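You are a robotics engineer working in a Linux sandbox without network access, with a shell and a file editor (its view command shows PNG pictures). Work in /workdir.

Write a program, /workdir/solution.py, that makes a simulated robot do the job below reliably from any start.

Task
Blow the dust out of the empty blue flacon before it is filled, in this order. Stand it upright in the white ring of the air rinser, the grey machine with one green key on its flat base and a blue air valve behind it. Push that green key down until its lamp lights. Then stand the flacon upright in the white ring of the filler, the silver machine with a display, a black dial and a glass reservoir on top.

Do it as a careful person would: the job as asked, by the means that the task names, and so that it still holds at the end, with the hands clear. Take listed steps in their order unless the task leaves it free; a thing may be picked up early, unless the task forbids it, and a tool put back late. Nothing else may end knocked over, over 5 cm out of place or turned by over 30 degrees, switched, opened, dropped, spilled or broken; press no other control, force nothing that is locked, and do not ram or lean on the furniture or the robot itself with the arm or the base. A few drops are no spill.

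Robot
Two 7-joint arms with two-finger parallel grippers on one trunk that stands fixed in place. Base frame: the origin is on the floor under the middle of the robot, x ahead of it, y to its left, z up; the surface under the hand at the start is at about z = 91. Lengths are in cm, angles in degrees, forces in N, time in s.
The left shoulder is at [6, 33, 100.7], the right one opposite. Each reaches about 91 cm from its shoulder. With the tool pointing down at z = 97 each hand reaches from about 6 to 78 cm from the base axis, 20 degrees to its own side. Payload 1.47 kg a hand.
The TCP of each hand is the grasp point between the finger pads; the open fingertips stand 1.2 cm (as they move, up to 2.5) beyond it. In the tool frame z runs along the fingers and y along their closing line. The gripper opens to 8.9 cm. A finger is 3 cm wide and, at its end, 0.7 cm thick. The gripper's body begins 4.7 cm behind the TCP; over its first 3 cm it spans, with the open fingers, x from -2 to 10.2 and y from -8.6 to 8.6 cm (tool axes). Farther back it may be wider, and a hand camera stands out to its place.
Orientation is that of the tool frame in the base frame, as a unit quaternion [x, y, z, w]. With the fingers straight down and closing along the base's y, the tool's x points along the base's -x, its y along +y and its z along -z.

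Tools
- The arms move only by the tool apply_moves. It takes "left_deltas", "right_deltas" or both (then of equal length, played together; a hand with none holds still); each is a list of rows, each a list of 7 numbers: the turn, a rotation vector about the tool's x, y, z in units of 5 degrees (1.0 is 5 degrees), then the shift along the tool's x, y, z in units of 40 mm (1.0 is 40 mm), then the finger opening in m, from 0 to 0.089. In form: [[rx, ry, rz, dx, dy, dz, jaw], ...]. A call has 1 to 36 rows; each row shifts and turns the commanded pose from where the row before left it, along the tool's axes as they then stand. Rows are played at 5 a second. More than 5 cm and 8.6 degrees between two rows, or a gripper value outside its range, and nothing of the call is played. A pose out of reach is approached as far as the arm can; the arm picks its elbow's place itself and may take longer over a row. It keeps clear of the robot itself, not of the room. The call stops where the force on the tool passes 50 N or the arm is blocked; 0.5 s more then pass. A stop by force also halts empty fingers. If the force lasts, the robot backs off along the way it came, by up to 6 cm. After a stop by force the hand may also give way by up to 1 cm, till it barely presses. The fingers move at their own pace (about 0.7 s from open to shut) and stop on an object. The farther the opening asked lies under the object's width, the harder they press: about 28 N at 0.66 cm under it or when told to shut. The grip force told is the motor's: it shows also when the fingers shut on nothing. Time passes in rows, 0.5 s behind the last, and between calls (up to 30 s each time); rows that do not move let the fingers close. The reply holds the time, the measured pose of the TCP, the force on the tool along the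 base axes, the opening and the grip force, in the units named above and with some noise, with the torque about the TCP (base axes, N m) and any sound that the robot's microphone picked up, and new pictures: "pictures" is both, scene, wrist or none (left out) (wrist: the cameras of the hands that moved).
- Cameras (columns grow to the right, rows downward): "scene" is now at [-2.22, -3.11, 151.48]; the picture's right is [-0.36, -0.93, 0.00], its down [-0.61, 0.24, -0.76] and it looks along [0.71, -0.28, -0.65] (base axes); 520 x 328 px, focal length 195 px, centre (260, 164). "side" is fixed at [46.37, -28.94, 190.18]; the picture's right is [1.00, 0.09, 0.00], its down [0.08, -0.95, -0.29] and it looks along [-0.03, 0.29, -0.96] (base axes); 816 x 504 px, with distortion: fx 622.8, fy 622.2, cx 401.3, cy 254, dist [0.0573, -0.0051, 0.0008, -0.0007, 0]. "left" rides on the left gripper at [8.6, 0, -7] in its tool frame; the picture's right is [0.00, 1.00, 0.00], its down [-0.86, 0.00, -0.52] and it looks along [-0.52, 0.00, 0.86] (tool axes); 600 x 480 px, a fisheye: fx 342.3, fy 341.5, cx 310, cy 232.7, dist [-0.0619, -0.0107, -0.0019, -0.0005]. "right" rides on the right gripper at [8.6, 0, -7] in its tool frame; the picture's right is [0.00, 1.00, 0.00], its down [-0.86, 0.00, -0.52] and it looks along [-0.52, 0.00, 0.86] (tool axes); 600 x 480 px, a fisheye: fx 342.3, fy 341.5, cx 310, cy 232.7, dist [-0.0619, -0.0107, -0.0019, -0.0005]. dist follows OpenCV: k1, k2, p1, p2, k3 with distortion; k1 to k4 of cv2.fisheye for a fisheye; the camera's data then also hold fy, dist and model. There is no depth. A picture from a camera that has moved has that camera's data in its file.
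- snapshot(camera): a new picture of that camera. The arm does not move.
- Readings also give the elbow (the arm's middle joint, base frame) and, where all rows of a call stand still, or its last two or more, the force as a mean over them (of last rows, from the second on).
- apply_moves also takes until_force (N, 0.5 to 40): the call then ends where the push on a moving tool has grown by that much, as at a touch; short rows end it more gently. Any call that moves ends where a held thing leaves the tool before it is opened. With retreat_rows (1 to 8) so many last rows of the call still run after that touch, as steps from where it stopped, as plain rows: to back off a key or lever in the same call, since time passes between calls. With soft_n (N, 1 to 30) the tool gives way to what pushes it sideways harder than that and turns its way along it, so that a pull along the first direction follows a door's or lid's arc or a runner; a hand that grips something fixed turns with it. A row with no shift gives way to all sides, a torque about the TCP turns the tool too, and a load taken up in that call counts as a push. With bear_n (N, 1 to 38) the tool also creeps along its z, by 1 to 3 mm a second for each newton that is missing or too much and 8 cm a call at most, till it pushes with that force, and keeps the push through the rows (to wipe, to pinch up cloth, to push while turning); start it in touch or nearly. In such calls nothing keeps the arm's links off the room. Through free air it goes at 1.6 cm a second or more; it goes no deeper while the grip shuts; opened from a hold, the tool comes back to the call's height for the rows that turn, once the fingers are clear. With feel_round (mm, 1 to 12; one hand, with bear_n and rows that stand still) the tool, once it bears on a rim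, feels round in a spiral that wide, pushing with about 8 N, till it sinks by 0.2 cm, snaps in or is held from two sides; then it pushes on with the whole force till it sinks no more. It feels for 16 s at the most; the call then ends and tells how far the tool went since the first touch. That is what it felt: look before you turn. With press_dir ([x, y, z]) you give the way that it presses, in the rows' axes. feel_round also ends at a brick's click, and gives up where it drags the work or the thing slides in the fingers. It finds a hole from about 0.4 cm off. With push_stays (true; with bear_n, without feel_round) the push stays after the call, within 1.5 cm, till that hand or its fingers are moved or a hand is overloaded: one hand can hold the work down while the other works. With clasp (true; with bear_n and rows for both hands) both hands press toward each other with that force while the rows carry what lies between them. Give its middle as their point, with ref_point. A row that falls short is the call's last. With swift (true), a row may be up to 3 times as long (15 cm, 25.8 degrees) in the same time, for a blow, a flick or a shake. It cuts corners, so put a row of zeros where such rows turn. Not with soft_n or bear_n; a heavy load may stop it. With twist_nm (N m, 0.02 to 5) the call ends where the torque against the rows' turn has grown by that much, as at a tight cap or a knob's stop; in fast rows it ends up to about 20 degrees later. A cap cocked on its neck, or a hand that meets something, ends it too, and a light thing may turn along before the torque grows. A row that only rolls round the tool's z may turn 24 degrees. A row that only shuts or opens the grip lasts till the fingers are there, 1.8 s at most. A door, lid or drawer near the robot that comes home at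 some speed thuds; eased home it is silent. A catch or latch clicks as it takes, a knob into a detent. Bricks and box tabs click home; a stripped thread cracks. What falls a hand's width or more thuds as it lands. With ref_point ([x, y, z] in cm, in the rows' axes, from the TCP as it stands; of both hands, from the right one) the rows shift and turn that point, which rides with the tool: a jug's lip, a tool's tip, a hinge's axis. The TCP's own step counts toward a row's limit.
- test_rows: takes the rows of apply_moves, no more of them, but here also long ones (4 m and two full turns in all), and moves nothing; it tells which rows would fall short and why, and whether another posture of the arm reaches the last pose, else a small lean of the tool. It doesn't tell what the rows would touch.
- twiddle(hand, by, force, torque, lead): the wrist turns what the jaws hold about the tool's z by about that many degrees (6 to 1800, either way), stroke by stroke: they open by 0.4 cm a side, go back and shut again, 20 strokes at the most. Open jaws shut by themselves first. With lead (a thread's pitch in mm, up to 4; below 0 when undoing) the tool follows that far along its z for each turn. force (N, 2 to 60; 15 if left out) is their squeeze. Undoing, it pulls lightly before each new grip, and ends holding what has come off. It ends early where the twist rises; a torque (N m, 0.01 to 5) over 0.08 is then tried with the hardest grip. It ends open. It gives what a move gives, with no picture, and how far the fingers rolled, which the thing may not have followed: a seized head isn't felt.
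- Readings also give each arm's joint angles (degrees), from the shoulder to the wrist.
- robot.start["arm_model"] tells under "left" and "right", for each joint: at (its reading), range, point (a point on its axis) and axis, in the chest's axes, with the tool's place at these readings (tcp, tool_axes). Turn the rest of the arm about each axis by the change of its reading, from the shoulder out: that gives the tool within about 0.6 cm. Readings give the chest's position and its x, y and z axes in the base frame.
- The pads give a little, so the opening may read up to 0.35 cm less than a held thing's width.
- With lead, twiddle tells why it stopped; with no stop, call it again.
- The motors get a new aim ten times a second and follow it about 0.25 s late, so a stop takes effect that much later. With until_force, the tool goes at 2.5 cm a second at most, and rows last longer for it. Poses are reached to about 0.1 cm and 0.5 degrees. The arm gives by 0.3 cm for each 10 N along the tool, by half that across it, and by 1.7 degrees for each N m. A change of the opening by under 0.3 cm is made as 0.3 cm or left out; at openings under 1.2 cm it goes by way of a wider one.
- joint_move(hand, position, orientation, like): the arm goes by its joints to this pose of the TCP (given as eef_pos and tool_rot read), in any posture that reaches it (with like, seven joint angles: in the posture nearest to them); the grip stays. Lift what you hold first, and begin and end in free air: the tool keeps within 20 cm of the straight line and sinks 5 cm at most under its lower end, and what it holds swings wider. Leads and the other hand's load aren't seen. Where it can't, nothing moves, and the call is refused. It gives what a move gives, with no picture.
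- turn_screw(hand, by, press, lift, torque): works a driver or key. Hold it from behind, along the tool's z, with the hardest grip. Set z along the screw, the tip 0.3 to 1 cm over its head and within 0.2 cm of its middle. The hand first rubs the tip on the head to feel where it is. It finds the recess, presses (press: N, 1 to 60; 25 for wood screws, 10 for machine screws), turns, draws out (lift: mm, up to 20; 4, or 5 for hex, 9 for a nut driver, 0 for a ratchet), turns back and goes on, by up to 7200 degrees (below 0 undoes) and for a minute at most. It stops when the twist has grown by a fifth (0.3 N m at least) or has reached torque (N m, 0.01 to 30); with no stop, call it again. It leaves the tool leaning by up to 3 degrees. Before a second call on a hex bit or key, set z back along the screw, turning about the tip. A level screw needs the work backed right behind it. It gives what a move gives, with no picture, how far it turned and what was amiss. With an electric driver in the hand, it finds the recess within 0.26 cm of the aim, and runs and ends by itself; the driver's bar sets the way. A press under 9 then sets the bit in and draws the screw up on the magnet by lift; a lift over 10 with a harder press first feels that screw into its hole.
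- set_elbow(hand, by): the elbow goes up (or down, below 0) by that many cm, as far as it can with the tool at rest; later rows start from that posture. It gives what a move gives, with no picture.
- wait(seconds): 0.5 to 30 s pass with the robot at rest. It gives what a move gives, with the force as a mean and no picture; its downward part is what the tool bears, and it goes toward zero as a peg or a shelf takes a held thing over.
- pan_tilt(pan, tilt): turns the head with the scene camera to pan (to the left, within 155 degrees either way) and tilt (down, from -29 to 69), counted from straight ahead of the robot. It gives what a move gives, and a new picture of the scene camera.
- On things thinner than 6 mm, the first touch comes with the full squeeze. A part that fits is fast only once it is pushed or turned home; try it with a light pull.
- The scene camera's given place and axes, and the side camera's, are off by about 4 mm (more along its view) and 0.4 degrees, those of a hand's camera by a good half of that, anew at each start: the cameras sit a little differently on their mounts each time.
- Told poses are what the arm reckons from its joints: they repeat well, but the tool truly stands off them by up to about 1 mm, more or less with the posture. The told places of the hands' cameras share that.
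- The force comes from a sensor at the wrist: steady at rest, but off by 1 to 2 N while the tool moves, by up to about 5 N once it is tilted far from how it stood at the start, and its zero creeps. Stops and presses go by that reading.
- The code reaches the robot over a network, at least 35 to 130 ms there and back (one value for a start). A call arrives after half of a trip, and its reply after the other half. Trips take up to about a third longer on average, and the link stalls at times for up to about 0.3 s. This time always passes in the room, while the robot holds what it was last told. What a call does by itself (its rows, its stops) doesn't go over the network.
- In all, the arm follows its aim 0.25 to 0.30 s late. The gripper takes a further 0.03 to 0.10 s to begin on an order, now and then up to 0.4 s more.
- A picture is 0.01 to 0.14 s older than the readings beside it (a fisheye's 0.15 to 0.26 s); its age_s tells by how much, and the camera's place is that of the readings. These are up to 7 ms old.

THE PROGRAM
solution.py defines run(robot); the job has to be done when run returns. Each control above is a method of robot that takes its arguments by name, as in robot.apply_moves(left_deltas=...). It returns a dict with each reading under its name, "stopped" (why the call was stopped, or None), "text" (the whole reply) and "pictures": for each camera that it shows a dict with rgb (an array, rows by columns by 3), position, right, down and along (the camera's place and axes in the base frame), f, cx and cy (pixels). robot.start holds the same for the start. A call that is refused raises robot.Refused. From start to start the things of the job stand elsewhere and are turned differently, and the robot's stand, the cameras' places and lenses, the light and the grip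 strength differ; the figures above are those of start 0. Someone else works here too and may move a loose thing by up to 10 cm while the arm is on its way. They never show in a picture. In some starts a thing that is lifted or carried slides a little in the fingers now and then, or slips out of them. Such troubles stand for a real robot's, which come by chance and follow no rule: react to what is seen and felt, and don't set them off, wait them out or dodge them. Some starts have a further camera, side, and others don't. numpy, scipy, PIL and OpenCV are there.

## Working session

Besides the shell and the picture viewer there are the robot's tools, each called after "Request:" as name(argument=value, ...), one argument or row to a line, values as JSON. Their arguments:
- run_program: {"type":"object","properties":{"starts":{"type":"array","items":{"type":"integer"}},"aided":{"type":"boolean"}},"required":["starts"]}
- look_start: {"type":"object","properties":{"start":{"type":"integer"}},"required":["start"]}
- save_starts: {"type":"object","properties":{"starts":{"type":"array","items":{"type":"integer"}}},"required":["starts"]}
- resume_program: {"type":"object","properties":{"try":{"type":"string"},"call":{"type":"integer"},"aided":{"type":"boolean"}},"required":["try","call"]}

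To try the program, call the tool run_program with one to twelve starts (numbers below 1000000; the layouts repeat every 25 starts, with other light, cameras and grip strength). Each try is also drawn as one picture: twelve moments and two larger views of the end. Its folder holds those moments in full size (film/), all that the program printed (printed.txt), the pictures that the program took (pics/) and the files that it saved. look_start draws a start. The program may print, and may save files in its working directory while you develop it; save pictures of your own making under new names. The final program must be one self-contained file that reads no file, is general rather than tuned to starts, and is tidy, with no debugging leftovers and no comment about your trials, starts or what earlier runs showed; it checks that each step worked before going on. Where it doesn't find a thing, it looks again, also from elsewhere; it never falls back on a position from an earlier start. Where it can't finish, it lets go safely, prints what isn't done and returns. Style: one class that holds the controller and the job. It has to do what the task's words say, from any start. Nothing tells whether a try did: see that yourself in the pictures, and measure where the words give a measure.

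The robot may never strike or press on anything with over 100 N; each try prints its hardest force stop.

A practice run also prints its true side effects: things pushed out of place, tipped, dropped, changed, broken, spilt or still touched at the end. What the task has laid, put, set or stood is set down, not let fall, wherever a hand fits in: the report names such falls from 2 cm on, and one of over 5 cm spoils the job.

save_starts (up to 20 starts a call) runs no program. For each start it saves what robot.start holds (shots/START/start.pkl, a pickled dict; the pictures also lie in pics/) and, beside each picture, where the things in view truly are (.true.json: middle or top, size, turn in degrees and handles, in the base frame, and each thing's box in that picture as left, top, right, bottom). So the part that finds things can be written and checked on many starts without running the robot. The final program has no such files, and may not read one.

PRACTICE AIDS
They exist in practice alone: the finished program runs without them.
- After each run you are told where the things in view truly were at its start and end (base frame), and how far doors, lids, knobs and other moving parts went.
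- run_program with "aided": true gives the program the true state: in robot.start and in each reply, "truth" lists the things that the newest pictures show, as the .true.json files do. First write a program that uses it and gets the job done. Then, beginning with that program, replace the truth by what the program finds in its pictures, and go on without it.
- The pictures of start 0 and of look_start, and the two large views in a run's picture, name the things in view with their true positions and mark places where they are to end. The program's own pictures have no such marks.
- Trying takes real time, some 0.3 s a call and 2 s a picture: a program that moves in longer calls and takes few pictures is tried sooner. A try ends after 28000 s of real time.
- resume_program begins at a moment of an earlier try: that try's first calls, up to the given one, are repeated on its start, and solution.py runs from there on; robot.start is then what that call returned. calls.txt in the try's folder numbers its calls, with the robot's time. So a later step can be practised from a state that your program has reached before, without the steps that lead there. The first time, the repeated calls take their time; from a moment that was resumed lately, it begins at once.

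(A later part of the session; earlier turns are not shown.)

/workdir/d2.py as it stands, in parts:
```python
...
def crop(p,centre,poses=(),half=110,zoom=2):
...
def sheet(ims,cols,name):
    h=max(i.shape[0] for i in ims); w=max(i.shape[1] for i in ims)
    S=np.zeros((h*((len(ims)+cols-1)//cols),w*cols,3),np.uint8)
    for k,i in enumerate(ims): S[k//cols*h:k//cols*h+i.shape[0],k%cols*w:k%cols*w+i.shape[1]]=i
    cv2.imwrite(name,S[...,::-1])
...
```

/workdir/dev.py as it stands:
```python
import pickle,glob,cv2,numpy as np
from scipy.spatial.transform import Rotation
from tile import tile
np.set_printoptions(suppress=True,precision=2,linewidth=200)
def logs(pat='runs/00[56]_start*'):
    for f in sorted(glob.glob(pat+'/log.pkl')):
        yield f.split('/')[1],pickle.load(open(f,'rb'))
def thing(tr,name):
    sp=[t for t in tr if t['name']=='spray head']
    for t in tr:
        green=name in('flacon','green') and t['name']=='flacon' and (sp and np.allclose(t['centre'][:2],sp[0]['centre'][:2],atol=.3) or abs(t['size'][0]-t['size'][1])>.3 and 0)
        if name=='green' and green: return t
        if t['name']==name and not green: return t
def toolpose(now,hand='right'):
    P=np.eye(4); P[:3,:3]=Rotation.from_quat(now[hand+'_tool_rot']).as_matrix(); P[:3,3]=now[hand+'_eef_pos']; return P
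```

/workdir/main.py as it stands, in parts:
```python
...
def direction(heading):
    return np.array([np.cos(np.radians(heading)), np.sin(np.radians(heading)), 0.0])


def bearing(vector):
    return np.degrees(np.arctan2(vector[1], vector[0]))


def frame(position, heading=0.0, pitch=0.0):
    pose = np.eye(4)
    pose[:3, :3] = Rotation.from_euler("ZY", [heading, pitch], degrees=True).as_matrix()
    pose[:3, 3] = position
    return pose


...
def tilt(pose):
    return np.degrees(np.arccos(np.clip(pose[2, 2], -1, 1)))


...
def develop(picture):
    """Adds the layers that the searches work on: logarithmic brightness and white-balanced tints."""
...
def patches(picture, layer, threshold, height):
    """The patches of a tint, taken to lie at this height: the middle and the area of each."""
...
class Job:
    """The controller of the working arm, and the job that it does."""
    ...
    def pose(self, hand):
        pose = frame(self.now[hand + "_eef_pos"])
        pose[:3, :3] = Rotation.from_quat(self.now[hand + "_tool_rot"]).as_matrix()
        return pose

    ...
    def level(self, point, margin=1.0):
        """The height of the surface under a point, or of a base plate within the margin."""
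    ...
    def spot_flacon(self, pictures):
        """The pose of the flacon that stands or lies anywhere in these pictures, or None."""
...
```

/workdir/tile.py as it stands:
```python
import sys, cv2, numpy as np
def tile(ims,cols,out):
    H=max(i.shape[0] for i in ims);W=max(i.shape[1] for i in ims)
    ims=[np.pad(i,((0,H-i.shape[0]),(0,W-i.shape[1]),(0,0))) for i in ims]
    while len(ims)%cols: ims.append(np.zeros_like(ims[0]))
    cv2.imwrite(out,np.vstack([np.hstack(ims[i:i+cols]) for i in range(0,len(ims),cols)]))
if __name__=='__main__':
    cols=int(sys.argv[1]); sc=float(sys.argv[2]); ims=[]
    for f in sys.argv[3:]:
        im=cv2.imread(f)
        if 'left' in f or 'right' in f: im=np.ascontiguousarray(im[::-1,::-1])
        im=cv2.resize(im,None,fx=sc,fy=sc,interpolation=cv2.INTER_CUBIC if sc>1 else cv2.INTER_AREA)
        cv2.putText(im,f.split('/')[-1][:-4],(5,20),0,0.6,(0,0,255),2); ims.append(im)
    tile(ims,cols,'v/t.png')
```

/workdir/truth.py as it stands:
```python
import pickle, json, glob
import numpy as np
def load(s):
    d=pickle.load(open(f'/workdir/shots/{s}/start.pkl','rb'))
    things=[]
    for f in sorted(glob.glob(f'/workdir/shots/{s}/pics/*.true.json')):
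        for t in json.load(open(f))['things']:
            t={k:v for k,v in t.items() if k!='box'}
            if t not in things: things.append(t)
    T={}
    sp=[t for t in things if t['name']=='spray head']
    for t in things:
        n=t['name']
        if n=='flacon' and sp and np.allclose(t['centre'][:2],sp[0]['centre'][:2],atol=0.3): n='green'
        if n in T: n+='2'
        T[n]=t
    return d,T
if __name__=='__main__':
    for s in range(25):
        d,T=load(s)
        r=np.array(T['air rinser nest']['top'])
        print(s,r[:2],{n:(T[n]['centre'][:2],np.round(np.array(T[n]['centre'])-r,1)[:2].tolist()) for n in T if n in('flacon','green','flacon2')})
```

```bash
cd /workdir; cat wrap.py; cat xy.py | head -50; cat d2.py | head -60
```

```text
# ---- development logging ----
import pickle, sys, time, traceback
np.set_printoptions(suppress=True, precision=2, linewidth=200)
LOG = []
_fit = fit_outline
SCORES = []
def fit_outline(*a, **k):
    r = _fit(*a, **k); SCORES.append(r[1]); return r
_glow = glow
def glow(*a):
    r = _glow(*a); print('   glow %.3f' % r); return r
_fm = find_machine
def find_machine(picture, name, seat):
    r = _fm(picture, name, seat)
    if sys._getframe(1).f_code.co_name == 'blow': print('   key facing', r is not None and round(bearing(r[:3, 0]), 1))
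    return r
def hl(p):
    h = bearing(p[:3, 1]) - 90; return int(round((h + 180) % 360 - 180)), int(round(np.degrees(np.arctan2(p[:3, 2] @ direction(h), -p[2, 2]))))
def true_flacon(tr):
    for t in tr or []:
        if t['name'] == 'flacon' and t['centre'][1] > -60 and not any(u['name'] == 'spray head' and np.allclose(t['centre'][:2], u['centre'][:2], atol=.3) for u in tr): return t
def scenario(robot):
    t = true_flacon(robot.start.get('truth'))
    if not t or not SCEN: return []
    k = int(np.argmin(np.linalg.norm(np.array(XY) - t['centre'][:2], axis=1))); print('scenario', k, SCEN.get(k)); return list(SCEN.get(k, []))
class Dev(Job):
    truth = None
    def take(self, *kinds):
        if self.todo and self.todo[0][0] in kinds: print('INJECT', self.todo[0]); return self.todo.pop(0)
    def stand_in(self, name):
        e = self.take('tip')
        if e:
            self.survey(); f = self.foot(); self.set_jaw(SHUT); d = direction(e[1]); h = (e[1] + 90) % 180 - 90
            P = lambda a, z: frame(f + a * d + z * UP, h * .5, 175)
            self.go(P(-5, 16)); self.move(P(-5, 9.2), P(e[2], 9.2), step=1.0); self.move(P(e[2], 16))
            raise RuntimeError('injected')
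        Job.stand_in(self, name)
    def seat(self, name):
        e = self.take('low ' + name)
        if e:
            self.aim = shifted(self.aim, -e[1] * UP); self.aim, goal = shifted(self.aim, e[1] * UP), self.aim; self.try_move(goal, step=.3)
        e = self.take(name)
        if e:
            seat, h = self.machines[name][:3, 3], self.ring_headings[name]
            self.bring(seat - e[1] * direction(0) + PASS_HEIGHTS[name] * UP + (e[3] if len(e) > 3 else 0) * direction(90), h, step=.7)
            self.set_jaw(.05)
            if e[2]: self.try_move(shifted(self.aim, e[2] * direction(h)), step=.5, until_force=4)
            self.holds = []; raise RuntimeError('injected')
        Job.seat(self, name)
    def look(self, camera=None):
        camera = camera or self.hand
        r = self.robot.snapshot(camera=camera); self.truth = r.get('truth'); SCORES.clear()
        tag = sys._getframe(1).f_code.co_name
        p = dict(r['pictures'][camera]); p['rgb'] = cv2.imencode('.png', p['rgb'])[1]
        LOG.append((tag, camera, p, {k: v for k, v in self.now.items() if k not in ('pictures', 'truth', 'text', 'arm_model')}, self.truth))
        return develop(r['pictures'][camera])
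    def play(self, rows, **o):
        ok = Job.play(self, rows, **o)
        heard = [l for l in self.now['text'].split('\n') if 'heard' in l]
        if not ok or heard: print('   stop', str(self.now['stopped'])[:60], self.now[self.hand + '_ft_force'], heard)
        return ok
    def fit_flacon(self, picture, guesses):
        SCORES.clear(); r = Job.fit_flacon(self, picture, guesses); t = true_flacon(self.truth)
        R = frame([0, 0, 0], self.heading())[:3, :3]
        s = '%3d %5.1f %-16s q%.2f op%.2f' % (len(LOG) - 1, self.now['time_s'], LOG[-1][0], max(SCORES, default=0), self.now[self.hand + '_opening'])
        if r is not None: s += ' at %s rel %s ax %s' % (r[:3, 3], (r[:3, 3] - self.pose(self.hand)[:3, 3]) @ R, np.degrees(r[:3, 2] @ R)[:2].round(1) if tilt(r) < 7 else 'TILT %.0f to %.0f' % (tilt(r), bearing(r[:3, 2])))
        else: s += ' None'
        if t: s += ' err %s tilt %s' % ((place(r, 3.9 * UP) - t['centre']) @ R if r is not None else t['centre'], t['tilt'])
        print(s); return r
    def measure_ring(self, name, heading):
        try: Job.measure_ring(self, name, heading)
        finally:
            m = self.machines.get(name); t = [t for t in self.truth or [] if t['name'].endswith(name + ' nest')]
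            print('ring', name, self.hand, round(heading), 'q%.2f' % SCORES[-1], m is not None and (m[:3, 3], round(bearing(m[:3, 0]), 1)), t and m is not None and (m[:3, 3] - t[0]['top']) @ frame([0, 0, 0], heading)[:3, :3])
    def choose(self, routes, openings, blocks, d=0.0):
        who = sys._getframe(1).f_code.co_name; keep = []
        def reh(*a): keep.append(Job.rehearse(self, *a)); return keep[-1]
        self.rehearse = reh
        try: k = Job.choose(self, routes, openings, blocks, d)
        except RuntimeError: print('   no way', who, keep[0][0].max()); raise
        finally: del self.rehearse
        room, strain, travel = (v[k] for v in keep[0])
        if who != 'go' or k or room < .8 or strain > .7: print('   %s #%d/%d room %.1f strain %.1f travel %.1f' % (who, k, len(routes), room, strain, travel), *([hl(routes[k][2]), hl(routes[k][-1])] if who == 'set_upright' and len(routes[k]) > 2 else []))
        return k
def run(robot):
    keep = sys.stdout; sys.stdout = open('out.txt', 'w', buffering=1); LOG.clear()
    job = Dev(robot); job.todo = scenario(robot)
    try: job.run()
    except Exception: traceback.print_exc(file=sys.stdout)
    finally:
        pickle.dump(LOG, open('log2.pkl', 'wb')); sys.stdout.close(); sys.stdout = keep
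        print(*[l.strip()[:110] for l in open('out.txt') if l.startswith(('Setback', 'Done', 'Not done', 'Traceback'))], 'time', job.now['time_s'], sep='\n')

XY = [[35.4, -1.8], [51.4, -9.4], [59.8, -0.3], [37.8, -14.0], [38.6, -4.5], [52.3, 4.8], [65.6, 5.0], [49.7, -8.7], [45.5, -17.6], [37.0, 16.9], [46.0, -3.6], [44.3, 13.3], [34.1, -36.5], [45.2, -31.5], [67.8, -3.9], [43.0, -15.9], [42.0, 14.1], [53.0, 6.5], [54.3, -2.0], [39.5, -14.9], [31.2, -12.2], [48.9, -8.8], [52.5, -4.5], [55.6, 8.0], [66.6, -8.3]]
from dev import *
import main
from main import *
from truth import load
class Fake: pass
def job(s=0):
    r=Fake(); r.start=load(s)[0]; j=Job(r); j.hand='right'; return j
def log2(run):
    L=pickle.load(open(f'runs/{run}/log2.pkl','rb')); out=[]
    for tag,cam,p,now,tr in L:
        p=dict(p); p['rgb']=cv2.imdecode(p['rgb'],1); out.append((tag,cam,p,now,tr))
    return out
def true_flacon(tr):
    for t in tr or []:
        if t['name'] == 'flacon' and abs(max(t['size']) - 7.8) < .15 and not any(u['name'] == 'spray head' and np.allclose(t['centre'][:2], u['centre'][:2], atol=.3) for u in tr): return t
def proj(p,points):
    x, y, z = ((points - p["position"]) @ p[axis] for axis in ("right", "down", "along"))
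    radius = np.hypot(x, y) + 1e-9; angle = np.arctan2(radius, z); scale = lens(p, angle) / radius
    return np.stack([p["cx"] - 0.5 + p["f"] * scale * x, p["cy"] - 0.5 + p.get("fy", p["f"]) * scale * y],-1)
def crop(p,centre,poses=(),half=110,zoom=2):
    c=proj(p,np.array(centre)); x0,y0=int(c[0]-half),int(c[1]-half)
    M=np.float32([[zoom,0,-zoom*x0+ (zoom-1)/2],[0,zoom,-zoom*y0+(zoom-1)/2]])
    im=cv2.warpAffine(p['rgb'],M,(2*half*zoom,2*half*zoom),flags=cv2.INTER_CUBIC)
    for pose,col,*o in poses:
        if pose is None: continue
        pts,_=(o[0] if o else flacon_outline)(place(np.linalg.inv(pose),p['position']))
        for u in proj(p,place(pose,pts))[::2]:
            v=M@[*u,1]; cv2.circle(im,(int(round(v[0])),int(round(v[1]))),1,col,-1)
    return im
def sheet(ims,cols,name):
    h=max(i.shape[0] for i in ims); w=max(i.shape[1] for i in ims)
    S=np.zeros((h*((len(ims)+cols-1)//cols),w*cols,3),np.uint8)
    for k,i in enumerate(ims): S[k//cols*h:k//cols*h+i.shape[0],k%cols*w:k%cols*w+i.shape[1]]=i
    cv2.imwrite(name,S[...,::-1])
def heading_of(now,hand): return bearing(toolpose(now,hand)[:3,1])-90
def state(run,k,hand=None):
    """A Job in the state of look k of a logged run, with true machines."""
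    tag,cam,p,now,tr=log2(run)[k]; s=int(run.split('start')[1])%25; T=load(s)[1]
    j=job(s); j.hand=hand or cam; j.now={**j.now,**now}; j.aim=j.pose(j.hand)
    j.machines={'rinser':frame(T['air rinser nest']['top']),'filler':frame(T['filler nest']['top'])}
    t=true_flacon(tr); j.flacon=frame(np.array(t['centre'])-3.9*UP) if t else None
    return j
def explain(j,route,openings,blocks):
    rec=[]; orig=j.clearance
    def cl(joints,opening,bl):
        c,r=j.spheres(j.hand,joints,opening); per=[orig(joints,opening,bl[i:i+1])[0] for i in range(len(bl))]; b=int(np.argmin(per))
        B=bl[b]; d=np.abs(c[0]-B[:3])-B[3:6]; g=np.linalg.norm(np.maximum(d,0),axis=1)+np.minimum(d.max(1),0)-r
        rec.append((min(per),b,int(np.argmin(g)),j.chain(j.hand,joints)[0][0],np.degrees(joints[0]),c[0,0])); return orig(joints,opening,bl)
    j.clearance=cl; res=j.rehearse([route],openings,blocks); del j.clearance
    w=min(rec,key=lambda r:r[0]); print('room %.1f'%res[0][0],'strain %.1f'%res[1][0],'worst %.1f block'%w[0],w[1],blocks[w[1]][:6],'sphere',w[2],'tcp',w[3],'joints',w[4].round(),'elbow',w[5]); return rec
def catch(j,f,*a):
    got=[]
    def ch(routes,openings,blocks): got.append((routes,openings,blocks)); return 0
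    j.choose=ch
    try: f(*a)
    finally: del j.choose
    return got[0]
def catch(j,f,*a):
    got=[]
    class Stop(Exception): pass
```

```bash
cd /workdir; cat > wrap2.py <<'EOF'

# ---- development logging ----
import sys, traceback, pickle
np.set_printoptions(suppress=True, precision=1, linewidth=220)
REC = []
class Dev(Job):
    def try_move(self, *poses, **o):
        before = (self.aim.copy(), list(self.now[self.hand + '_joint angles']))
        ok = Job.try_move(self, *poses, **o)
        who = [sys._getframe(k).f_code.co_name for k in (1, 2, 3)]
        miss = np.linalg.norm(self.pose(self.hand)[:3, 3] - poses[-1][:3, 3])
        p = poses[-1]; h = bearing(p[:3, 1]) - 90
        print('%5.1f' % self.now['time_s'], '/'.join(who), self.hand, p[:3, 3], 'h %.0f lean %.0f' % ((h + 180) % 360 - 180, np.degrees(np.arctan2(p[:3, 2] @ direction(h), -p[2, 2]))), 'miss %.1f' % miss, np.round(self.now[self.hand + '_joint angles']).astype(int), 'elbow', np.array(self.now[self.hand + '_elbow']))
        if miss > 1 or not ok: print('     TEXT', [l for l in self.now['text'].split('\n') if not l.startswith(('left_', 'right_', 'chest', 'head', 'time', 'truth'))][:4])
        REC.append((who, self.hand, before, poses, {k: v for k, v in self.now.items() if k not in ('pictures', 'truth')}, dict(self.machines), self.flacon))
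        return ok
def run(robot):
    keep = sys.stdout; sys.stdout = open('out.txt', 'w', buffering=1); REC.clear()
    job = Dev(robot)
    try: job.run()
    except Exception: traceback.print_exc(file=sys.stdout)
    finally:
        pickle.dump(REC, open('rec.pkl', 'wb')); sys.stdout.close(); sys.stdout = keep
        print(*[l.strip()[:110] for l in open('out.txt') if l.startswith(('Setback', 'Done', 'Not done', 'Traceback'))], 'time', job.now['time_s'], sep='\n')
EOF
cat main.py wrap2.py > solution.py; python -c "import solution"
```

```text
(no output)
```

Request:
run_program(
  starts=[62],
  aided=true,
)

```text
start 62: the program ran to its end; ended at 206 s after 150 calls; force stops 0; side effects: none; picture: runs/036_start62/film.png
truly, at the start (base frame, cm): flacon middle [34.1, -36.5, 94.9], turned -145.0 degrees; air rinser nest top [52.0, 18.0, 93.0], turned -90.0 degrees; blow key of the air rinser middle [46.5, 11.4, 93.4], slid to -0.0 (shut 0.0, open 0.3); filler nest top [52.0, -23.0, 93.0], turned -90.0 degrees; air valve of the air rinser middle [65.8, 18.0, 113.5], turned to 90.0 degrees (shut 0.0, open 90.0); polishing cloth middle [32.7, 34.3, 91.1], its own corners [[41.0, 25.4, 91.1], [41.5, 42.1, 91.2], [24.8, 42.8, 91.1], [24.3, 26.1, 91.2]], 100% lying open; dose dial of the flacon filler middle [47.9, -32.8, 97.2], turned to 0.0 degrees (shut 0.0, open 120.0); power switch of the flacon filler middle [51.6, -41.0, 105.9], turned to -0.0 degrees (shut 0.0, open 50.0); top left bottling bench drawer middle [47.7, 13.6, 78.7], slid to 0.0 (shut 0.0, open 47.5)
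truly, at the end (base frame, cm): flacon middle [52.1, -22.9, 96.9], turned -107.0 degrees; air rinser nest top [52.0, 18.0, 93.0], turned -90.0 degrees; blow key of the air rinser middle [46.5, 11.4, 93.4], slid to -0.0 (shut 0.0, open 0.3); filler nest top [52.0, -23.0, 93.0], turned -90.0 degrees; polishing cloth middle [32.7, 34.3, 91.1], its own corners [[41.0, 25.4, 91.1], [41.5, 42.1, 91.2], [24.8, 42.8, 91.1], [24.3, 26.1, 91.2]], 100% lying open; dose dial of the flacon filler middle [47.9, -32.8, 97.2], turned to 0.0 degrees (shut 0.0, open 120.0); power switch of the flacon filler middle [51.6, -41.0, 105.9], turned to -0.0 degrees (shut 0.0, open 50.0); fill key of the flacon filler middle [48.6, -40.5, 95.8], slid to -0.0 (shut 0.0, open 0.3); air valve of the air rinser middle [65.8, 18.0, 113.5], turned to 90.0 degrees (shut 0.0, open 90.0)
truly, parts that move: blow key of the air rinser slides from 0 (shut) to 3 (open) mm: -0 at the start, -0 to 2.6 on the way, -0 at the end; air valve of the air rinser turns from 0 (shut) to 90 (open) degrees: 90 at the start, 90 to 90 on the way, 90 at the end; dose dial of the flacon filler turns from 0 (shut) to 120 (open) degrees: 0 at the start, 0 to 0 on the way, 0 at the end; power switch of the flacon filler turns from 0 (shut) to 50 (open) degrees: -0 at the start, -0 to -0 on the way, -0 at the end; top left bottling bench drawer slides from 0 (shut) to 475 (open) mm: 0 at the start, 0 to 0 on the way, 0 at the end; fill key of the flacon filler slides from 0 (shut) to 3 (open) mm: -0 at the start, -0 to -0 on the way, -0 at the end; second left bottling bench drawer slides from 0 (shut) to 475 (open) mm: 0 at the start, 0 to 0 on the way, 0 at the end; pump switch of the vacuum tester turns from 0 (shut)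 to 50 (open) degrees: -0 at the start, -0 to -0 on the way, -0 at the end
Setback: the carry was stopped (stopped in row 8 (right hand): the held thing left the tool; the commanded pos
Setback: the flacon is not where it was.
Setback: the flacon is not where it was.
Setback: the flacon is not where it was.
Setback: the carry was stopped (stopped in row 6 (right hand): the held thing left the tool; the commanded pos
Done: the flacon is blown out and stands in the filler's ring.
time
205.5
```

```bash
cd /workdir; cp main.py solution.py; cut -c1-420 runs/036_start62/out.txt | head -80
```

```text
  3.2 move/go/go_to_post left [ 24.  42. 125.] h 25 lean 0 miss 0.0 [  37  -47  -22   99  -19  125 -144] elbow [ -7.5  45.5 124.1]
  5.6 move/go/go_to_post right [ 34. -10. 122.] h -5 lean 28 miss 0.0 [  49  -31    4  112  -22   84 -124] elbow [ -1.4 -40.9 128.4]
  7.2 move/go/go_to_post right [ 34. -10. 122.] h -5 lean 28 miss 0.0 [  49  -31    4  112  -22   84 -124] elbow [ -1.4 -40.9 128.4]
 11.8 move/go/measure_ring right [ 45.3  18.2 105. ] h 0 lean 53 miss 0.1 [ 51  18  18  96 -65  61 -82] elbow [ 13.5 -21.4 127.1]
 16.8 move/go/hover right [ 33.6 -28.2 106. ] h -90 lean 53 miss 0.1 [ 40 -18   3 129 -37 107 -46] elbow [  2.8 -35.4 130.2]
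 20.3 move/grasp/stand_in right [ 34.2 -32.1 103. ] h -90 lean 53 miss 0.1 [ 38 -21   0 137 -40 100 -46] elbow [  1.7 -36.4 129.9]
 22.3 move/grasp/stand_in right [ 34.2 -33.1 100.5] h -90 lean 53 miss 0.1 [ 37 -21  -2 141 -41  96 -44] elbow [  1.8 -36.4 130. ]
 24.2 move/grasp/stand_in right [ 34.2 -34.   98. ] h -90 lean 53 miss 0.0 [ 37 -20  -2 144 -42  92 -43] elbow [  2.1 -36.1 130. ]
 25.9 move/grasp/stand_in right [ 34.2 -34.6  96. ] h -90 lean 53 miss 0.1 [ 36 -19  -3 146 -43  89 -41] elbow [  2.6 -35.8 130.1]
 29.4 bring/carry/stand_in right [ 34.2 -34.6  99.4] h -90 lean 54 miss 0.1 [ 38 -22  -4 143 -43  95 -44] elbow [  1.6 -36.9 129.9]
 31.6 bring/carry/stand_in right [36.7 17.8 99.5] h 0 lean 54 miss 41.5 [ 46 -17   5 139 -42  92 -46] elbow [  3.3 -35.1 130.3]
     TEXT ["right joints allow a turn about the tool's z of: [270.0, -130.0]", 'stopped in row 8 (right hand): the held thing left the tool; the commanded pose is now the measured one']
Setback: the carry was stopped (stopped in row 8 (right hand): the held thing left the tool; the commanded pose is now the measured one).
 37.0 get_clear/run/run right [ 34.8 -23.6 107. ] h -71 lean 54 miss 0.1 [ 46 -21   6 131 -42 101 -54] elbow [  1.7 -36.6 129.9]
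 40.7 move/go/go_to_post right [ 34. -10. 122.] h -5 lean 28 miss 0.0 [  65  -31   -6  111  -28   88 -117] elbow [  2.  -43.  128.4]
 45.6 move/go/hover right [ 34.8 -20.6 106. ] h -90 lean 53 miss 0.1 [ 44  -5   6 116 -33 111 -40] elbow [  7.4 -30.9 130.4]
 49.0 move/grasp/stand_in right [ 35.4 -24.4 103. ] h -90 lean 53 miss 0.1 [ 42  -9   3 125 -35 104 -41] elbow [  6.2 -32.4 130.5]
Setback: the flacon is not where it was.
 52.5 get_clear/run/run right [ 35.4 -24.4 107. ] h -90 lean 53 miss 0.1 [ 42 -11   4 120 -36 109 -44] elbow [  5.6 -32.9 130.5]
 56.6 move/go/go_to_post right [ 33. -10. 122.] h -5 lean 3 miss 0.1 [  60  -19  -13   94   -7  103 -129] elbow [  4.6 -37.6 130.1]
 59.9 move/go/hover right [ 25.6 -17.  106. ] h -30 lean 53 miss 0.0 [ 54 -48  23 151 -35  86 -75] elbow [ -6.6 -47.1 123.7]
Setback: the flacon is not where it was.
 63.7 get_clear/run/run right [ 25.6 -17.  107. ] h -30 lean 53 miss 0.1 [ 54 -49  22 150 -35  86 -76] elbow [ -6.6 -47.1 123.7]
 66.6 move/go/go_to_post right [ 33. -10. 122.] h -5 lean 3 miss 0.1 [  60  -19  -13   94   -7  103 -129] elbow [  4.6 -37.7 130.1]
 69.9 move/go/hover right [ 25.5 -16.9 106. ] h -30 lean 53 miss 0.1 [ 54 -48  23 151 -35  86 -75] elbow [ -6.5 -46.9 123.8]
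Setback: the flacon is not where it was.
 73.9 get_clear/run/run right [ 25.5 -16.9 107. ] h -30 lean 53 miss 0.1 [ 54 -48  23 150 -35  87 -76] elbow [ -6.6 -47.  123.8]
 76.4 move/go/go_to_post right [ 32. -22. 122.] h -35 lean 22 miss 0.1 [  49  -38   -3  112  -24  102 -104] elbow [ -2.8 -43.8 127. ]
 79.6 move/go/hover right [ 29.  -14.7 106. ] h -50 lean 53 miss 0.1 [ 45 -26  25 135 -36  94 -59] elbow [ -1.6 -37.4 129.1]
 83.1 move/grasp/stand_in right [ 31.8 -18.  103. ] h -50 lean 53 miss 0.1 [ 43 -29  20 143 -40  87 -60] elbow [ -2.3 -38.3 128.8]
 85.0 move/grasp/stand_in right [ 32.4 -18.6 100.5] h -50 lean 53 miss 0.1 [ 42 -28  20 146 -41  83 -58] elbow [ -1.9 -37.9 129. ]
 87.0 move/grasp/stand_in right [ 33.  -19.4  98. ] h -50 lean 53 miss 0.1 [ 42 -26  19 149 -42  79 -55] elbow [ -1.4 -37.3 129.2]
 88.7 move/grasp/stand_in right [ 33.5 -19.9  96. ] h -50 lean 53 miss 0.1 [ 41 -24  18 152 -44  76 -53] elbow [ -0.8 -36.7 129.4]
 92.5 bring/carry/stand_in right [ 33.4 -19.9  99.5] h -50 lean 54 miss 0.2 [ 43 -27  17 148 -44  81 -57] elbow [ -1.6 -38.  129. ]
     TEXT ["right joints allow a turn about the tool's z of: [290.0, -120.0]", 'stopped in row 6 (right hand): the held thing left the tool; the commanded pose is now the measured one']
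Setback: the carry was stopped (stopped in row 6 (right hand): the held thing left the tool; the commanded pose is now the measured one).
 97.7 get_clear/run/run right [ 33.3 -20.  107. ] h -50 lean 54 miss 0.0 [ 43 -32  17 140 -43  89 -66] elbow [ -3.2 -39.5 128.3]
100.1 move/go/go_to_post right [ 32. -22. 122.] h -35 lean 22 miss 0.1 [  48  -38   -2  111  -24  101 -105] elbow [ -3.1 -43.3 127.1]
103.7 move/go/hover right [ 31.3 -13.3 106. ] h -70 lean 53 miss 0.1 [ 40  -8  25 119 -34 106 -46] elbow [  5.1 -30.9 130.4]
107.2 move/grasp/stand_in right [ 33.2 -17.3 103. ] h -70 lean 53 miss 0.1 [ 38 -12  21 128 -36  98 -47] elbow [  3.7 -32.4 130.4]
109.1 move/grasp/stand_in right [ 33.6 -18.2 100.5] h -70 lean 53 miss 0.1 [ 37 -12  20 132 -36  94 -46] elbow [  3.9 -32.3 130.4]
111.0 move/grasp/stand_in right [ 33.8 -18.9  98. ] h -70 lean 53 miss 0.1 [ 36 -11  20 135 -37  91 -44] elbow [  4.4 -32.  130.4]
112.8 move/grasp/stand_in right [ 34.1 -19.6  96. ] h -70 lean 53 miss 0.0 [ 36 -10  19 138 -38  88 -42] elbow [  4.8 -31.7 130.4]
116.7 bring/carry/stand_in right [ 34.  -19.6  99.4] h -70 lean 54 miss 0.1 [ 36 -12  20 134 -38  92 -46] elbow [  3.8 -32.4 130.4]
117.9 bring/carry/stand_in right [ 34.1 -19.6  99.6] h -70 lean 53 miss 0.1 [ 36 -13  20 134 -37  92 -46] elbow [  3.7 -32.5 130.4]
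124.1 bring/carry/stand_in right [36.8 17.9 99.5] h 0 lean 53 miss 0.2 [ 46  16  31 107 -70  66 -68] elbow [ 12.7 -22.  127.5]
125.3 bring/carry/stand_in right [36.7 17.9 99.6] h 0 lean 54 miss 0.1 [ 47  16  31 107 -70  66 -68] elbow [ 12.6 -22.  127.6]
127.9 bring/carry/stand_in right [43.9 17.9 99.5] h 0 lean 54 miss 0.1 [ 42  20  28 102 -73  61 -72] elbow [ 15.1 -21.3 126.5]
129.8 bring/pass_to/seat right [46.1 17.9 99.5] h 0 lean 54 miss 0.1 [ 42  22  27 100 -74  60 -74] elbow [ 15.9 -21.  126.1]
131.7 bring/pass_to/seat right [48.5 17.9 99.5] h 0 lean 54 miss 0.1 [ 41  24  26  98 -75  58 -75] elbow [ 16.9 -20.6 125.5]
133.4 bring/pass_to/seat right [50.1 18.  99.5] h 0 lean 54 miss 0.1 [ 40  26  25  95 -75  57 -77] elbow [ 17.6 -20.4 125. ]
136.8 lower/seat/stand_in right [50.1 18.  97.5] h 0 lean 54 miss 0.5 [ 40  27  25  96 -76  57 -75] elbow [ 17.9 -20.  124.7]
     TEXT ["right joints allow a turn about the tool's z of: [250.0, -100.0]", "stopped in row 13 (right hand): the force on the tool changed by as much as was asked; the commanded pose now lies on the row's line, as far along as the tool got"]
140.2 move/let_go/stand_in right [41.1 18.  98.5] h 0 lean 53 miss 0.1 [ 45  20  28 105 -73  62 -70] elbow [ 14.3 -21.3 126.8]
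141.3 move/let_go/stand_in right [ 40.2  18.  106. ] h 0 lean 53 miss 0.1 [ 44  14  30 100 -66  66 -79] elbow [ 12.5 -22.9 128. ]
144.9 move/go/blow right [ 42.7  10.5 101.7] h 15 lean 38 miss 0.0 [  30    0   26  120  -42   37 -110] elbow [  9.  -28.6 130. ]
146.7 move/blow/run right [45.7 11.2 97.5] h 15 lean 38 miss 0.0 [  29    8   24  118  -51   33 -104] elbow [ 12.7 -26.8 129. ]
149.9 blow/run/run right [45.7 11.2 95.9] h 15 lean 38 miss 0.4 [  29    9   24  118  -54   32 -102] elbow [ 13.1 -26.5 128.9]
     TEXT ["right joints allow a turn about the tool's z of: [280.0, -70.0]", 'heard: click', "stopped in row 12 (right hand): the force on the tool changed by as much as was asked; the commanded pose now lies on the row's line, as far along as the tool got"]
153.2 move/blow/run right [ 42.9  10.4 101.7] h 15 lean 38 miss 0.1 [  29    0   26  120  -42   37 -110] elbow [  9.1 -28.6 130. ]
154.5 move/blow/run right [ 40.    9.6 106.7] h 15 lean 38 miss 0.0 [  31   -7   27  120  -33   42 -117] elbow [  5.6 -30.5 130.4]
160.2 move/go/measure_ring right [ 46.1 -19.9 105. ] h -29 lean 53 miss 0.1 [ 13 -30  20 145 -51  48 -87] elbow [ -4.4 -33.6 128.6]
163.8 move/go/hover right [ 41.7  12.4 106. ] h 30 lean 53 miss 0.1 [  26   -6   26  126  -61   18 -105] elbow [  6.4 -30.2 130.3]
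166.9 move/grasp/stand_in right [ 43.   13.2 102. ] h 30 lean 53 miss 0.1 [ 24   1  27 124 -76  18 -91] elbow [  9.6 -28.8 129.9]
169.2 move/grasp/stand_in right [44.3 13.9 98.8] h 30 lean 53 miss 0.1 [ 25   7  27 122 -88  19 -82] elbow [ 12.4 -27.5 129.2]
171.4 move/grasp/stand_in right [47.4 15.7 98.4] h 30 lean 53 miss 0.2 [ 25  14  26 115 -88  20 -84] elbow [ 15.4 -26.1 128.1]
173.7 move/grasp/stand_in right [50.4 17.4 98. ] h 30 lean 53 miss 0.1 [ 25  20  26 108 -88  21 -87] elbow [ 18.  -24.8 126.7]
176.3 bring/carry/stand_in right [50.2 17.3 99.3] h 30 lean 56 miss 0.1 [ 26  18  25 108 -93  20 -82] elbow [ 17.2 -25.1 127.1]
179.5 bring/carry/stand_in right [36.4 17.1 99.4] h 30 lean 56 miss 0.1 [ 32   3  31 125 -88  28 -73] elbow [  9.6 -27.5 129.7]
185.9 bring/carry/stand_in right [ 37.  -22.1  99.4] h -29 lean 55 miss 0.2 [ 29 -45  18 164 -52  54 -77] elbow [ -9.8 -40.  124.9]
187.1 bring/carry/stand_in right [ 37.1 -22.3  99.6] h -29 lean 52 miss 0.1 [ 30 -45  15 162 -49  54 -81] elbow [ -9.6 -40.5 124.9]
189.7 bring/carry/stand_in right [ 44.2 -22.1  99.2] h -29 lean 52 miss 0.1 [ 21 -30  12 154 -61  45 -76] elbow [ -3.9 -35.6 128.7]
191.6 bring/pass_to/seat right [ 46.5 -22.1  99.3] h -29 lean 52 miss 0.1 [ 19 -25  12 150 -63  44 -75] elbow [ -1.8 -34.6 129.4]
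193.6 bring/pass_to/seat right [ 48.7 -22.   99.2] h -29 lean 53 miss 0.1 [ 17 -21  12 147 -67  43 -73] elbow [  0.3 -33.6 129.9]
195.4 bring/pass_to/seat right [ 50.5 -22.   99.2] h -29 lean 53 miss 0.2 [ 16 -17  12 144 -70  42 -72] elbow [  2.  -33.1 130.2]
198.3 lower/seat/stand_in right [ 50.5 -22.   97.4] h -29 lean 53 miss 0.5 [ 16 -16  12 145 -72  42 -70] elbow [  2.6 -32.8 130.3]
     TEXT ["right joints allow a turn about the tool's z of: [330.0, -100.0]", "stopped in row 11 (right hand): the force on the tool changed by as much as was asked; the commanded pose now lies on the row's line, as far along as the tool got"]
201.8 move/let_go/stand_in right [ 42.6 -17.6  98.5] h -30 lean 53 miss 0.1 [ 24 -26  19 151 -59  51 -70] elbow [ -2.2 -34.7 129.3]
203.0 move/let_go/stand_in right [ 41.8 -17.1 106. ] h -30 lean 53 miss 0.0 [ 28 -32  18 144 -50  59 -83] elbow [ -4.7 -36.8 128.2]
205.5 move/go/go_to_post right [ 34. -10. 122.] h -5 lean 28 miss 0.1 [  44  -32    7  112  -19   83 -126] elbow [ -2.3 -40.  128.4]
```

```bash
cd /workdir; ls runs/036_start62/pics | grep png | tr '\n' ' '; sed -n 20,50p runs/036_start62/calls.txt | tr '\n' ';'; cat dev.py | head -40
```

```text
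000_left.png 000_right.png 000_scene.png 000_side.png 005_right.png 008_right.png 011_right.png 013_right.png 016_right.png 018_right.png 020_right.png 023_right.png 024_right.png 026_right.png 033_right.png 035_right.png 038_right.png 043_right.png 045_right.png 050_right.png 053_right.png 058_right.png 060_right.png 063_right.png 065_right.png 067_right.png 070_right.png 072_right.png 073_right.png 080_right.png 082_right.png 085_right.png 087_right.png 089_right.png 091_right.png 094_right.png 095_right.png 097_right.png 099_right.png 102_right.png 104_right.png 106_right.png 108_right.png 111_right.png 113_right.png 115_right.png 120_right.png 123_right.png 124_right.png 126_right.png 130_right.png 132_right.png 137_right.png 139_right.png 141_right.png 144_right.png 146_right.png 148_right.png 150_right.png 151_right.png 153_right.png 156_right.png 158_right.png 160_right.png 163_right.png 165_right.png 167_right.png 169_right.png 171_right.png 176_right.png 20 29.4 s apply_moves;21 29.6 s snapshot;22 31.6 s apply_moves;23 33.2 s apply_moves;24 37.0 s apply_moves;25 40.7 s apply_moves;26 40.8 s snapshot;27 45.6 s apply_moves;28 45.6 s snapshot;29 49.0 s apply_moves;30 49.0 s snapshot;31 50.0 s apply_moves;32 52.5 s apply_moves;33 56.6 s apply_moves;34 56.6 s snapshot;35 59.9 s apply_moves;36 60.0 s snapshot;37 62.4 s apply_moves;38 63.7 s apply_moves;39 66.6 s apply_moves;40 66.7 s snapshot;41 69.9 s apply_moves;42 70.0 s snapshot;43 72.6 s apply_moves;44 73.9 s apply_moves;45 76.4 s apply_moves;46 76.4 s snapshot;47 79.6 s apply_moves;48 79.7 s snapshot;49 83.1 s apply_moves;50 83.2 s snapshot;import pickle,glob,cv2,numpy as np
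from scipy.spatial.transform import Rotation
from tile import tile
np.set_printoptions(suppress=True,precision=2,linewidth=200)
def logs(pat='runs/00[56]_start*'):
    for f in sorted(glob.glob(pat+'/log.pkl')):
        yield f.split('/')[1],pickle.load(open(f,'rb'))
def thing(tr,name):
    sp=[t for t in tr if t['name']=='spray head']
    for t in tr:
        green=name in('flacon','green') and t['name']=='flacon' and (sp and np.allclose(t['centre'][:2],sp[0]['centre'][:2],atol=.3) or abs(t['size'][0]-t['size'][1])>.3 and 0)
        if name=='green' and green: return t
        if t['name']==name and not green: return t
def toolpose(now,hand='right'):
    P=np.eye(4); P[:3,:3]=Rotation.from_quat(now[hand+'_tool_rot']).as_matrix(); P[:3,3]=now[hand+'_eef_pos']; return P
```

```bash
cd /workdir; cat runs/036_start62/pics/045_right.json; cat > t71.py <<'EOF'
from d2 import *
import json
def pic(run,n):
    d=json.load(open(f'runs/{run}/pics/{n}.json')); 
    p={k:(np.array(v) if isinstance(v,list) else v) for k,v in d.items()}
    p['rgb']=cv2.imread(f'runs/{run}/pics/{n}.png')[...,::-1].copy(); return p
if __name__=='__main__':
    ims=[cv2.resize(pic('036_start62',n+'_right')['rgb'],(450,360)) for n in ('033','035','038','043','045','050','053','058','060')]
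    sheet(ims,3,'v.png')
EOF
python t71.py
```

```text
{"position": [16.24, -11.63, 103.44], "right": [0.4983, 0.867, 0.0023], "down": [0.0921, -0.0555, 0.9942], "along": [0.8622, -0.4952, -0.1075], "f": 342.3, "cx": 310.0, "cy": 232.7, "fy": 341.5, "dist": [-0.0619, -0.0107, -0.0019, -0.0005], "model": "fisheye", "age_s": 0.18}
```

View /workdir/v.png

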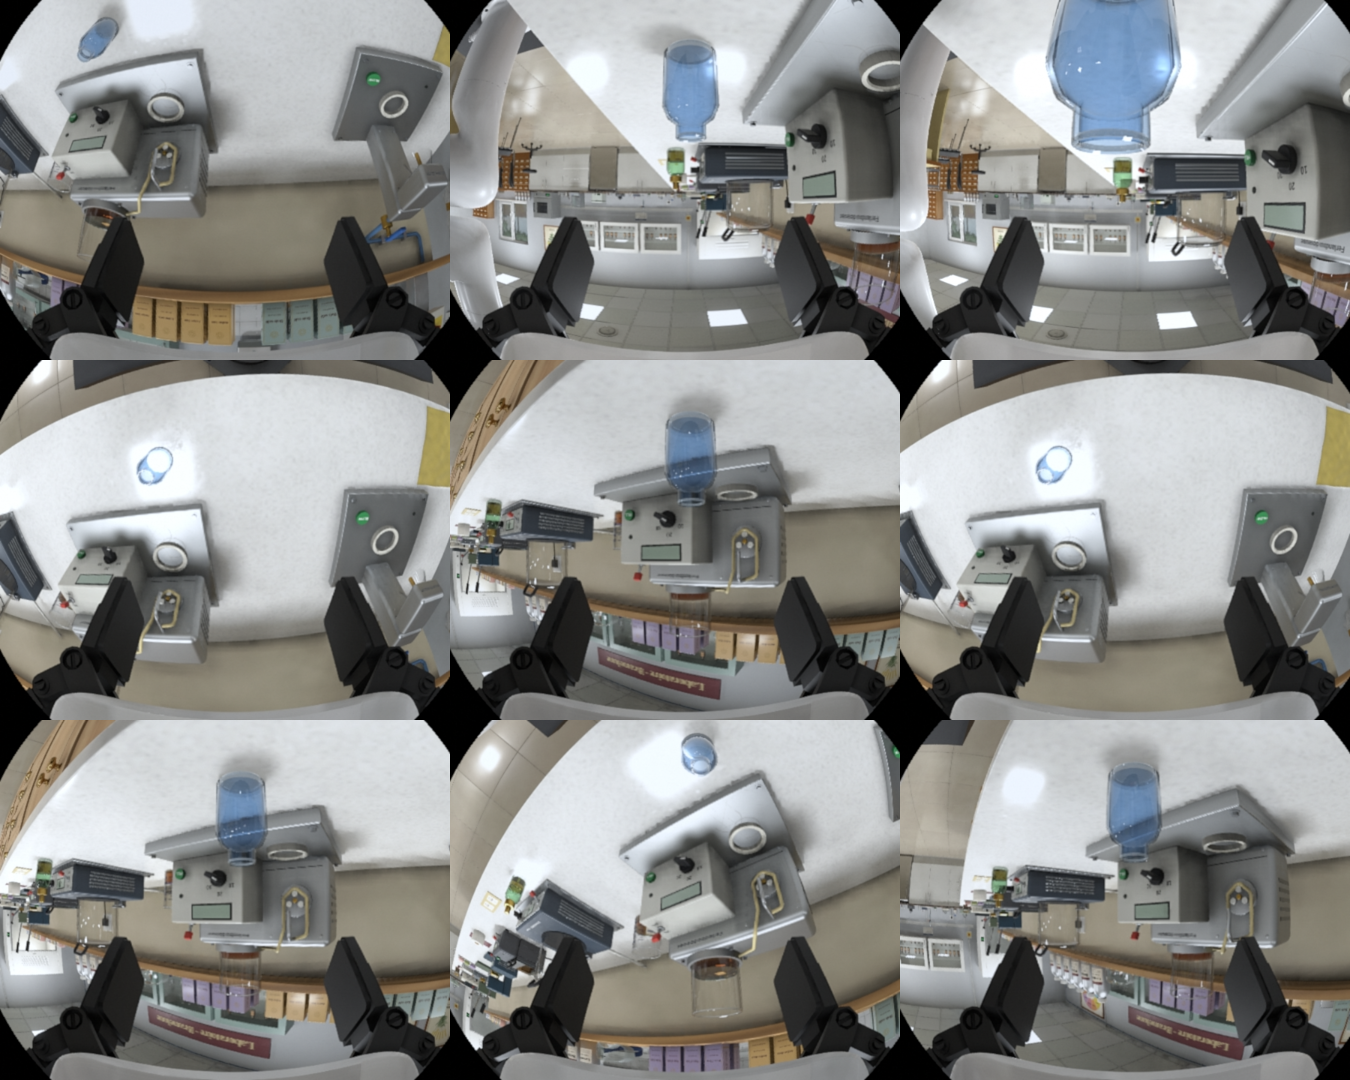

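```bash
cd /workdir; cat > t72.py <<'EOF'
from t71 import *
j=job(12); T=load(12)[1]
j.machines={'rinser':frame(T['air rinser nest']['top']),'filler':frame(T['filler nest']['top'])}
print(j.machines['filler'][:3,3])
ims=[]
for n in ('045','053','060','043'):
    p=develop(pic('036_start62',n+'_right'))
    for h in (94.5,96.5):
        print(n,h,[(m.round(1).tolist(),round(a,1),j.level(m)) for m,a in patches(p,'blue',0.17,h) if a>2])
    orig=main.fit_outline; rec=[]
    def fo(*a,**k):
        r=orig(*a,**k); rec.append((a[3][:3,3].round(1).tolist(),round(tilt(a[3])),r[0][:3,3].round(1).tolist(),round(tilt(r[0])),round(r[1],2))); return r
    main.fit_outline=fo; r=j.spot_flacon([p]); main.fit_outline=orig
    print(r if r is None else r[:3,3]); [print('   ',x) for x in rec[:6]]
    g=frame([34.3,-20.8,91]); print('   from truth',orig([p],flacon_outline,flacon_edges,g,(.7,.7,.35,.06,.06,0))[1])
    ims.append(crop(p,[34.3,-20.8,95],[(g,(255,0,0))]))
    q=dict(p); q['rgb']=np.uint8(np.clip(p['blue'][...,None]*np.ones(3)*600,0,255)); q['rgb'][p['blue']>0.17,0]=0; ims.append(crop(q,[34.3,-20.8,95]))
sheet(ims,4,'v.png')
EOF
python t72.py
```

```text
[ 52. -23.  93.]
045 94.5 [([34.1, -21.1, 94.5], np.float64(23.4), 91.0), ([68.1, -93.0, 94.5], np.float64(9.0), 91.0)]
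045 96.5 [([30.1, -19.0, 96.5], np.float64(14.1), 91.0), ([56.5, -74.8, 96.5], np.float64(5.4), 91.0)]
[ 33.93 -20.98  91.  ]
    ([34.1, -21.1, 91.0], 0, [33.9, -21.0, 91.0], 1, np.float32(0.61))
    ([52.0, 18.0, 93.0], 0, [52.0, 18.0, 93.0], 0, np.float32(0.0))
    ([52.0, -23.0, 93.0], 0, [52.2, -24.3, 92.5], 5, np.float32(0.2))
    ([35.9, -21.8, 90.9], 20, [34.1, -21.1, 91.0], 6, np.float32(0.59))
    ([35.7, -22.2, 90.9], 20, [34.1, -21.0, 90.9], 6, np.float32(0.59))
    ([37.9, -22.9, 89.9], 20, [35.4, -21.6, 91.1], 13, np.float32(0.58))
   from truth 0.6183996
053 94.5 [([34.2, -21.1, 94.5], np.float64(23.6), 91.0), ([65.0, -93.8, 94.5], np.float64(6.5), 91.0), ([77.3, -93.6, 94.5], np.float64(3.1), 91.0)]
053 96.5 [([30.1, -19.0, 96.5], np.float64(14.2), 91.0), ([54.0, -75.3, 96.5], np.float64(3.9), 91.0)]
[ 33.99 -20.98  90.99]
    ([34.2, -21.1, 91.0], 0, [34.0, -21.0, 91.0], 1, np.float32(0.61))
    ([52.0, 18.0, 93.0], 0, [52.0, 18.0, 93.0], 0, np.float32(0.0))
    ([52.0, -23.0, 93.0], 0, [52.0, -24.2, 92.4], 5, np.float32(0.2))
    ([35.9, -21.8, 90.9], 20, [34.1, -21.1, 90.9], 5, np.float32(0.61))
    ([35.7, -22.2, 90.9], 20, [34.4, -21.2, 91.0], 7, np.float32(0.6))
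    ([37.9, -22.9, 89.9], 20, [35.4, -21.6, 91.1], 14, np.float32(0.61))
   from truth 0.6055963
060 94.5 [([34.5, -21.1, 94.5], np.float64(24.8), 91.0), ([58.3, -91.9, 94.5], np.float64(6.2), 91.0)]
060 96.5 [([31.7, -17.9, 96.5], np.float64(14.9), 91.0), ([50.2, -72.8, 96.5], np.float64(3.8), 91.0)]
[ 34.23 -20.84  91.08]
    ([34.5, -21.1, 91.0], 0, [34.2, -20.8, 91.1], 1, np.float32(0.64))
    ([52.0, 18.0, 93.0], 0, [52.0, 18.0, 93.0], 0, np.float32(0.0))
    ([52.0, -23.0, 93.0], 0, [51.3, -24.0, 93.4], 1, np.float32(0.23))
    ([35.8, -22.4, 90.9], 20, [34.4, -21.1, 91.1], 9, np.float32(0.63))
    ([35.5, -22.7, 90.9], 20, [34.4, -21.1, 91.1], 9, np.float32(0.63))
    ([37.2, -24.0, 89.9], 20, [35.3, -21.8, 91.2], 16, np.float32(0.63))
   from truth 0.6386857
043 94.5 [([35.0, -22.2, 94.5], np.float64(5.0), 91.0), ([61.4, -76.8, 94.5], np.float64(13.8), 91.0)]
043 96.5 [([34.3, -21.4, 96.5], np.float64(4.4), 91.0), ([59.2, -72.8, 96.5], np.float64(12.2), 91.0)]
[ 36.71 -23.68  89.59]
    ([52.0, 18.0, 93.0], 0, [52.3, 19.5, 93.7], 6, np.float32(0.28))
    ([52.0, -23.0, 93.0], 0, [52.5, -23.2, 93.0], 3, np.float32(0.25))
    ([36.0, -23.1, 90.9], 20, [34.4, -21.5, 91.2], 0, np.float32(0.78))
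    ([36.3, -23.4, 89.9], 20, [34.4, -21.5, 90.9], 0, np.float32(0.78))
    ([36.5, -23.1, 89.9], 20, [36.7, -23.7, 89.6], 26, np.float32(0.51))
    ([36.2, -22.7, 90.9], 20, [36.6, -23.6, 89.9], 26, np.float32(0.49))
   from truth 0.78579396
```

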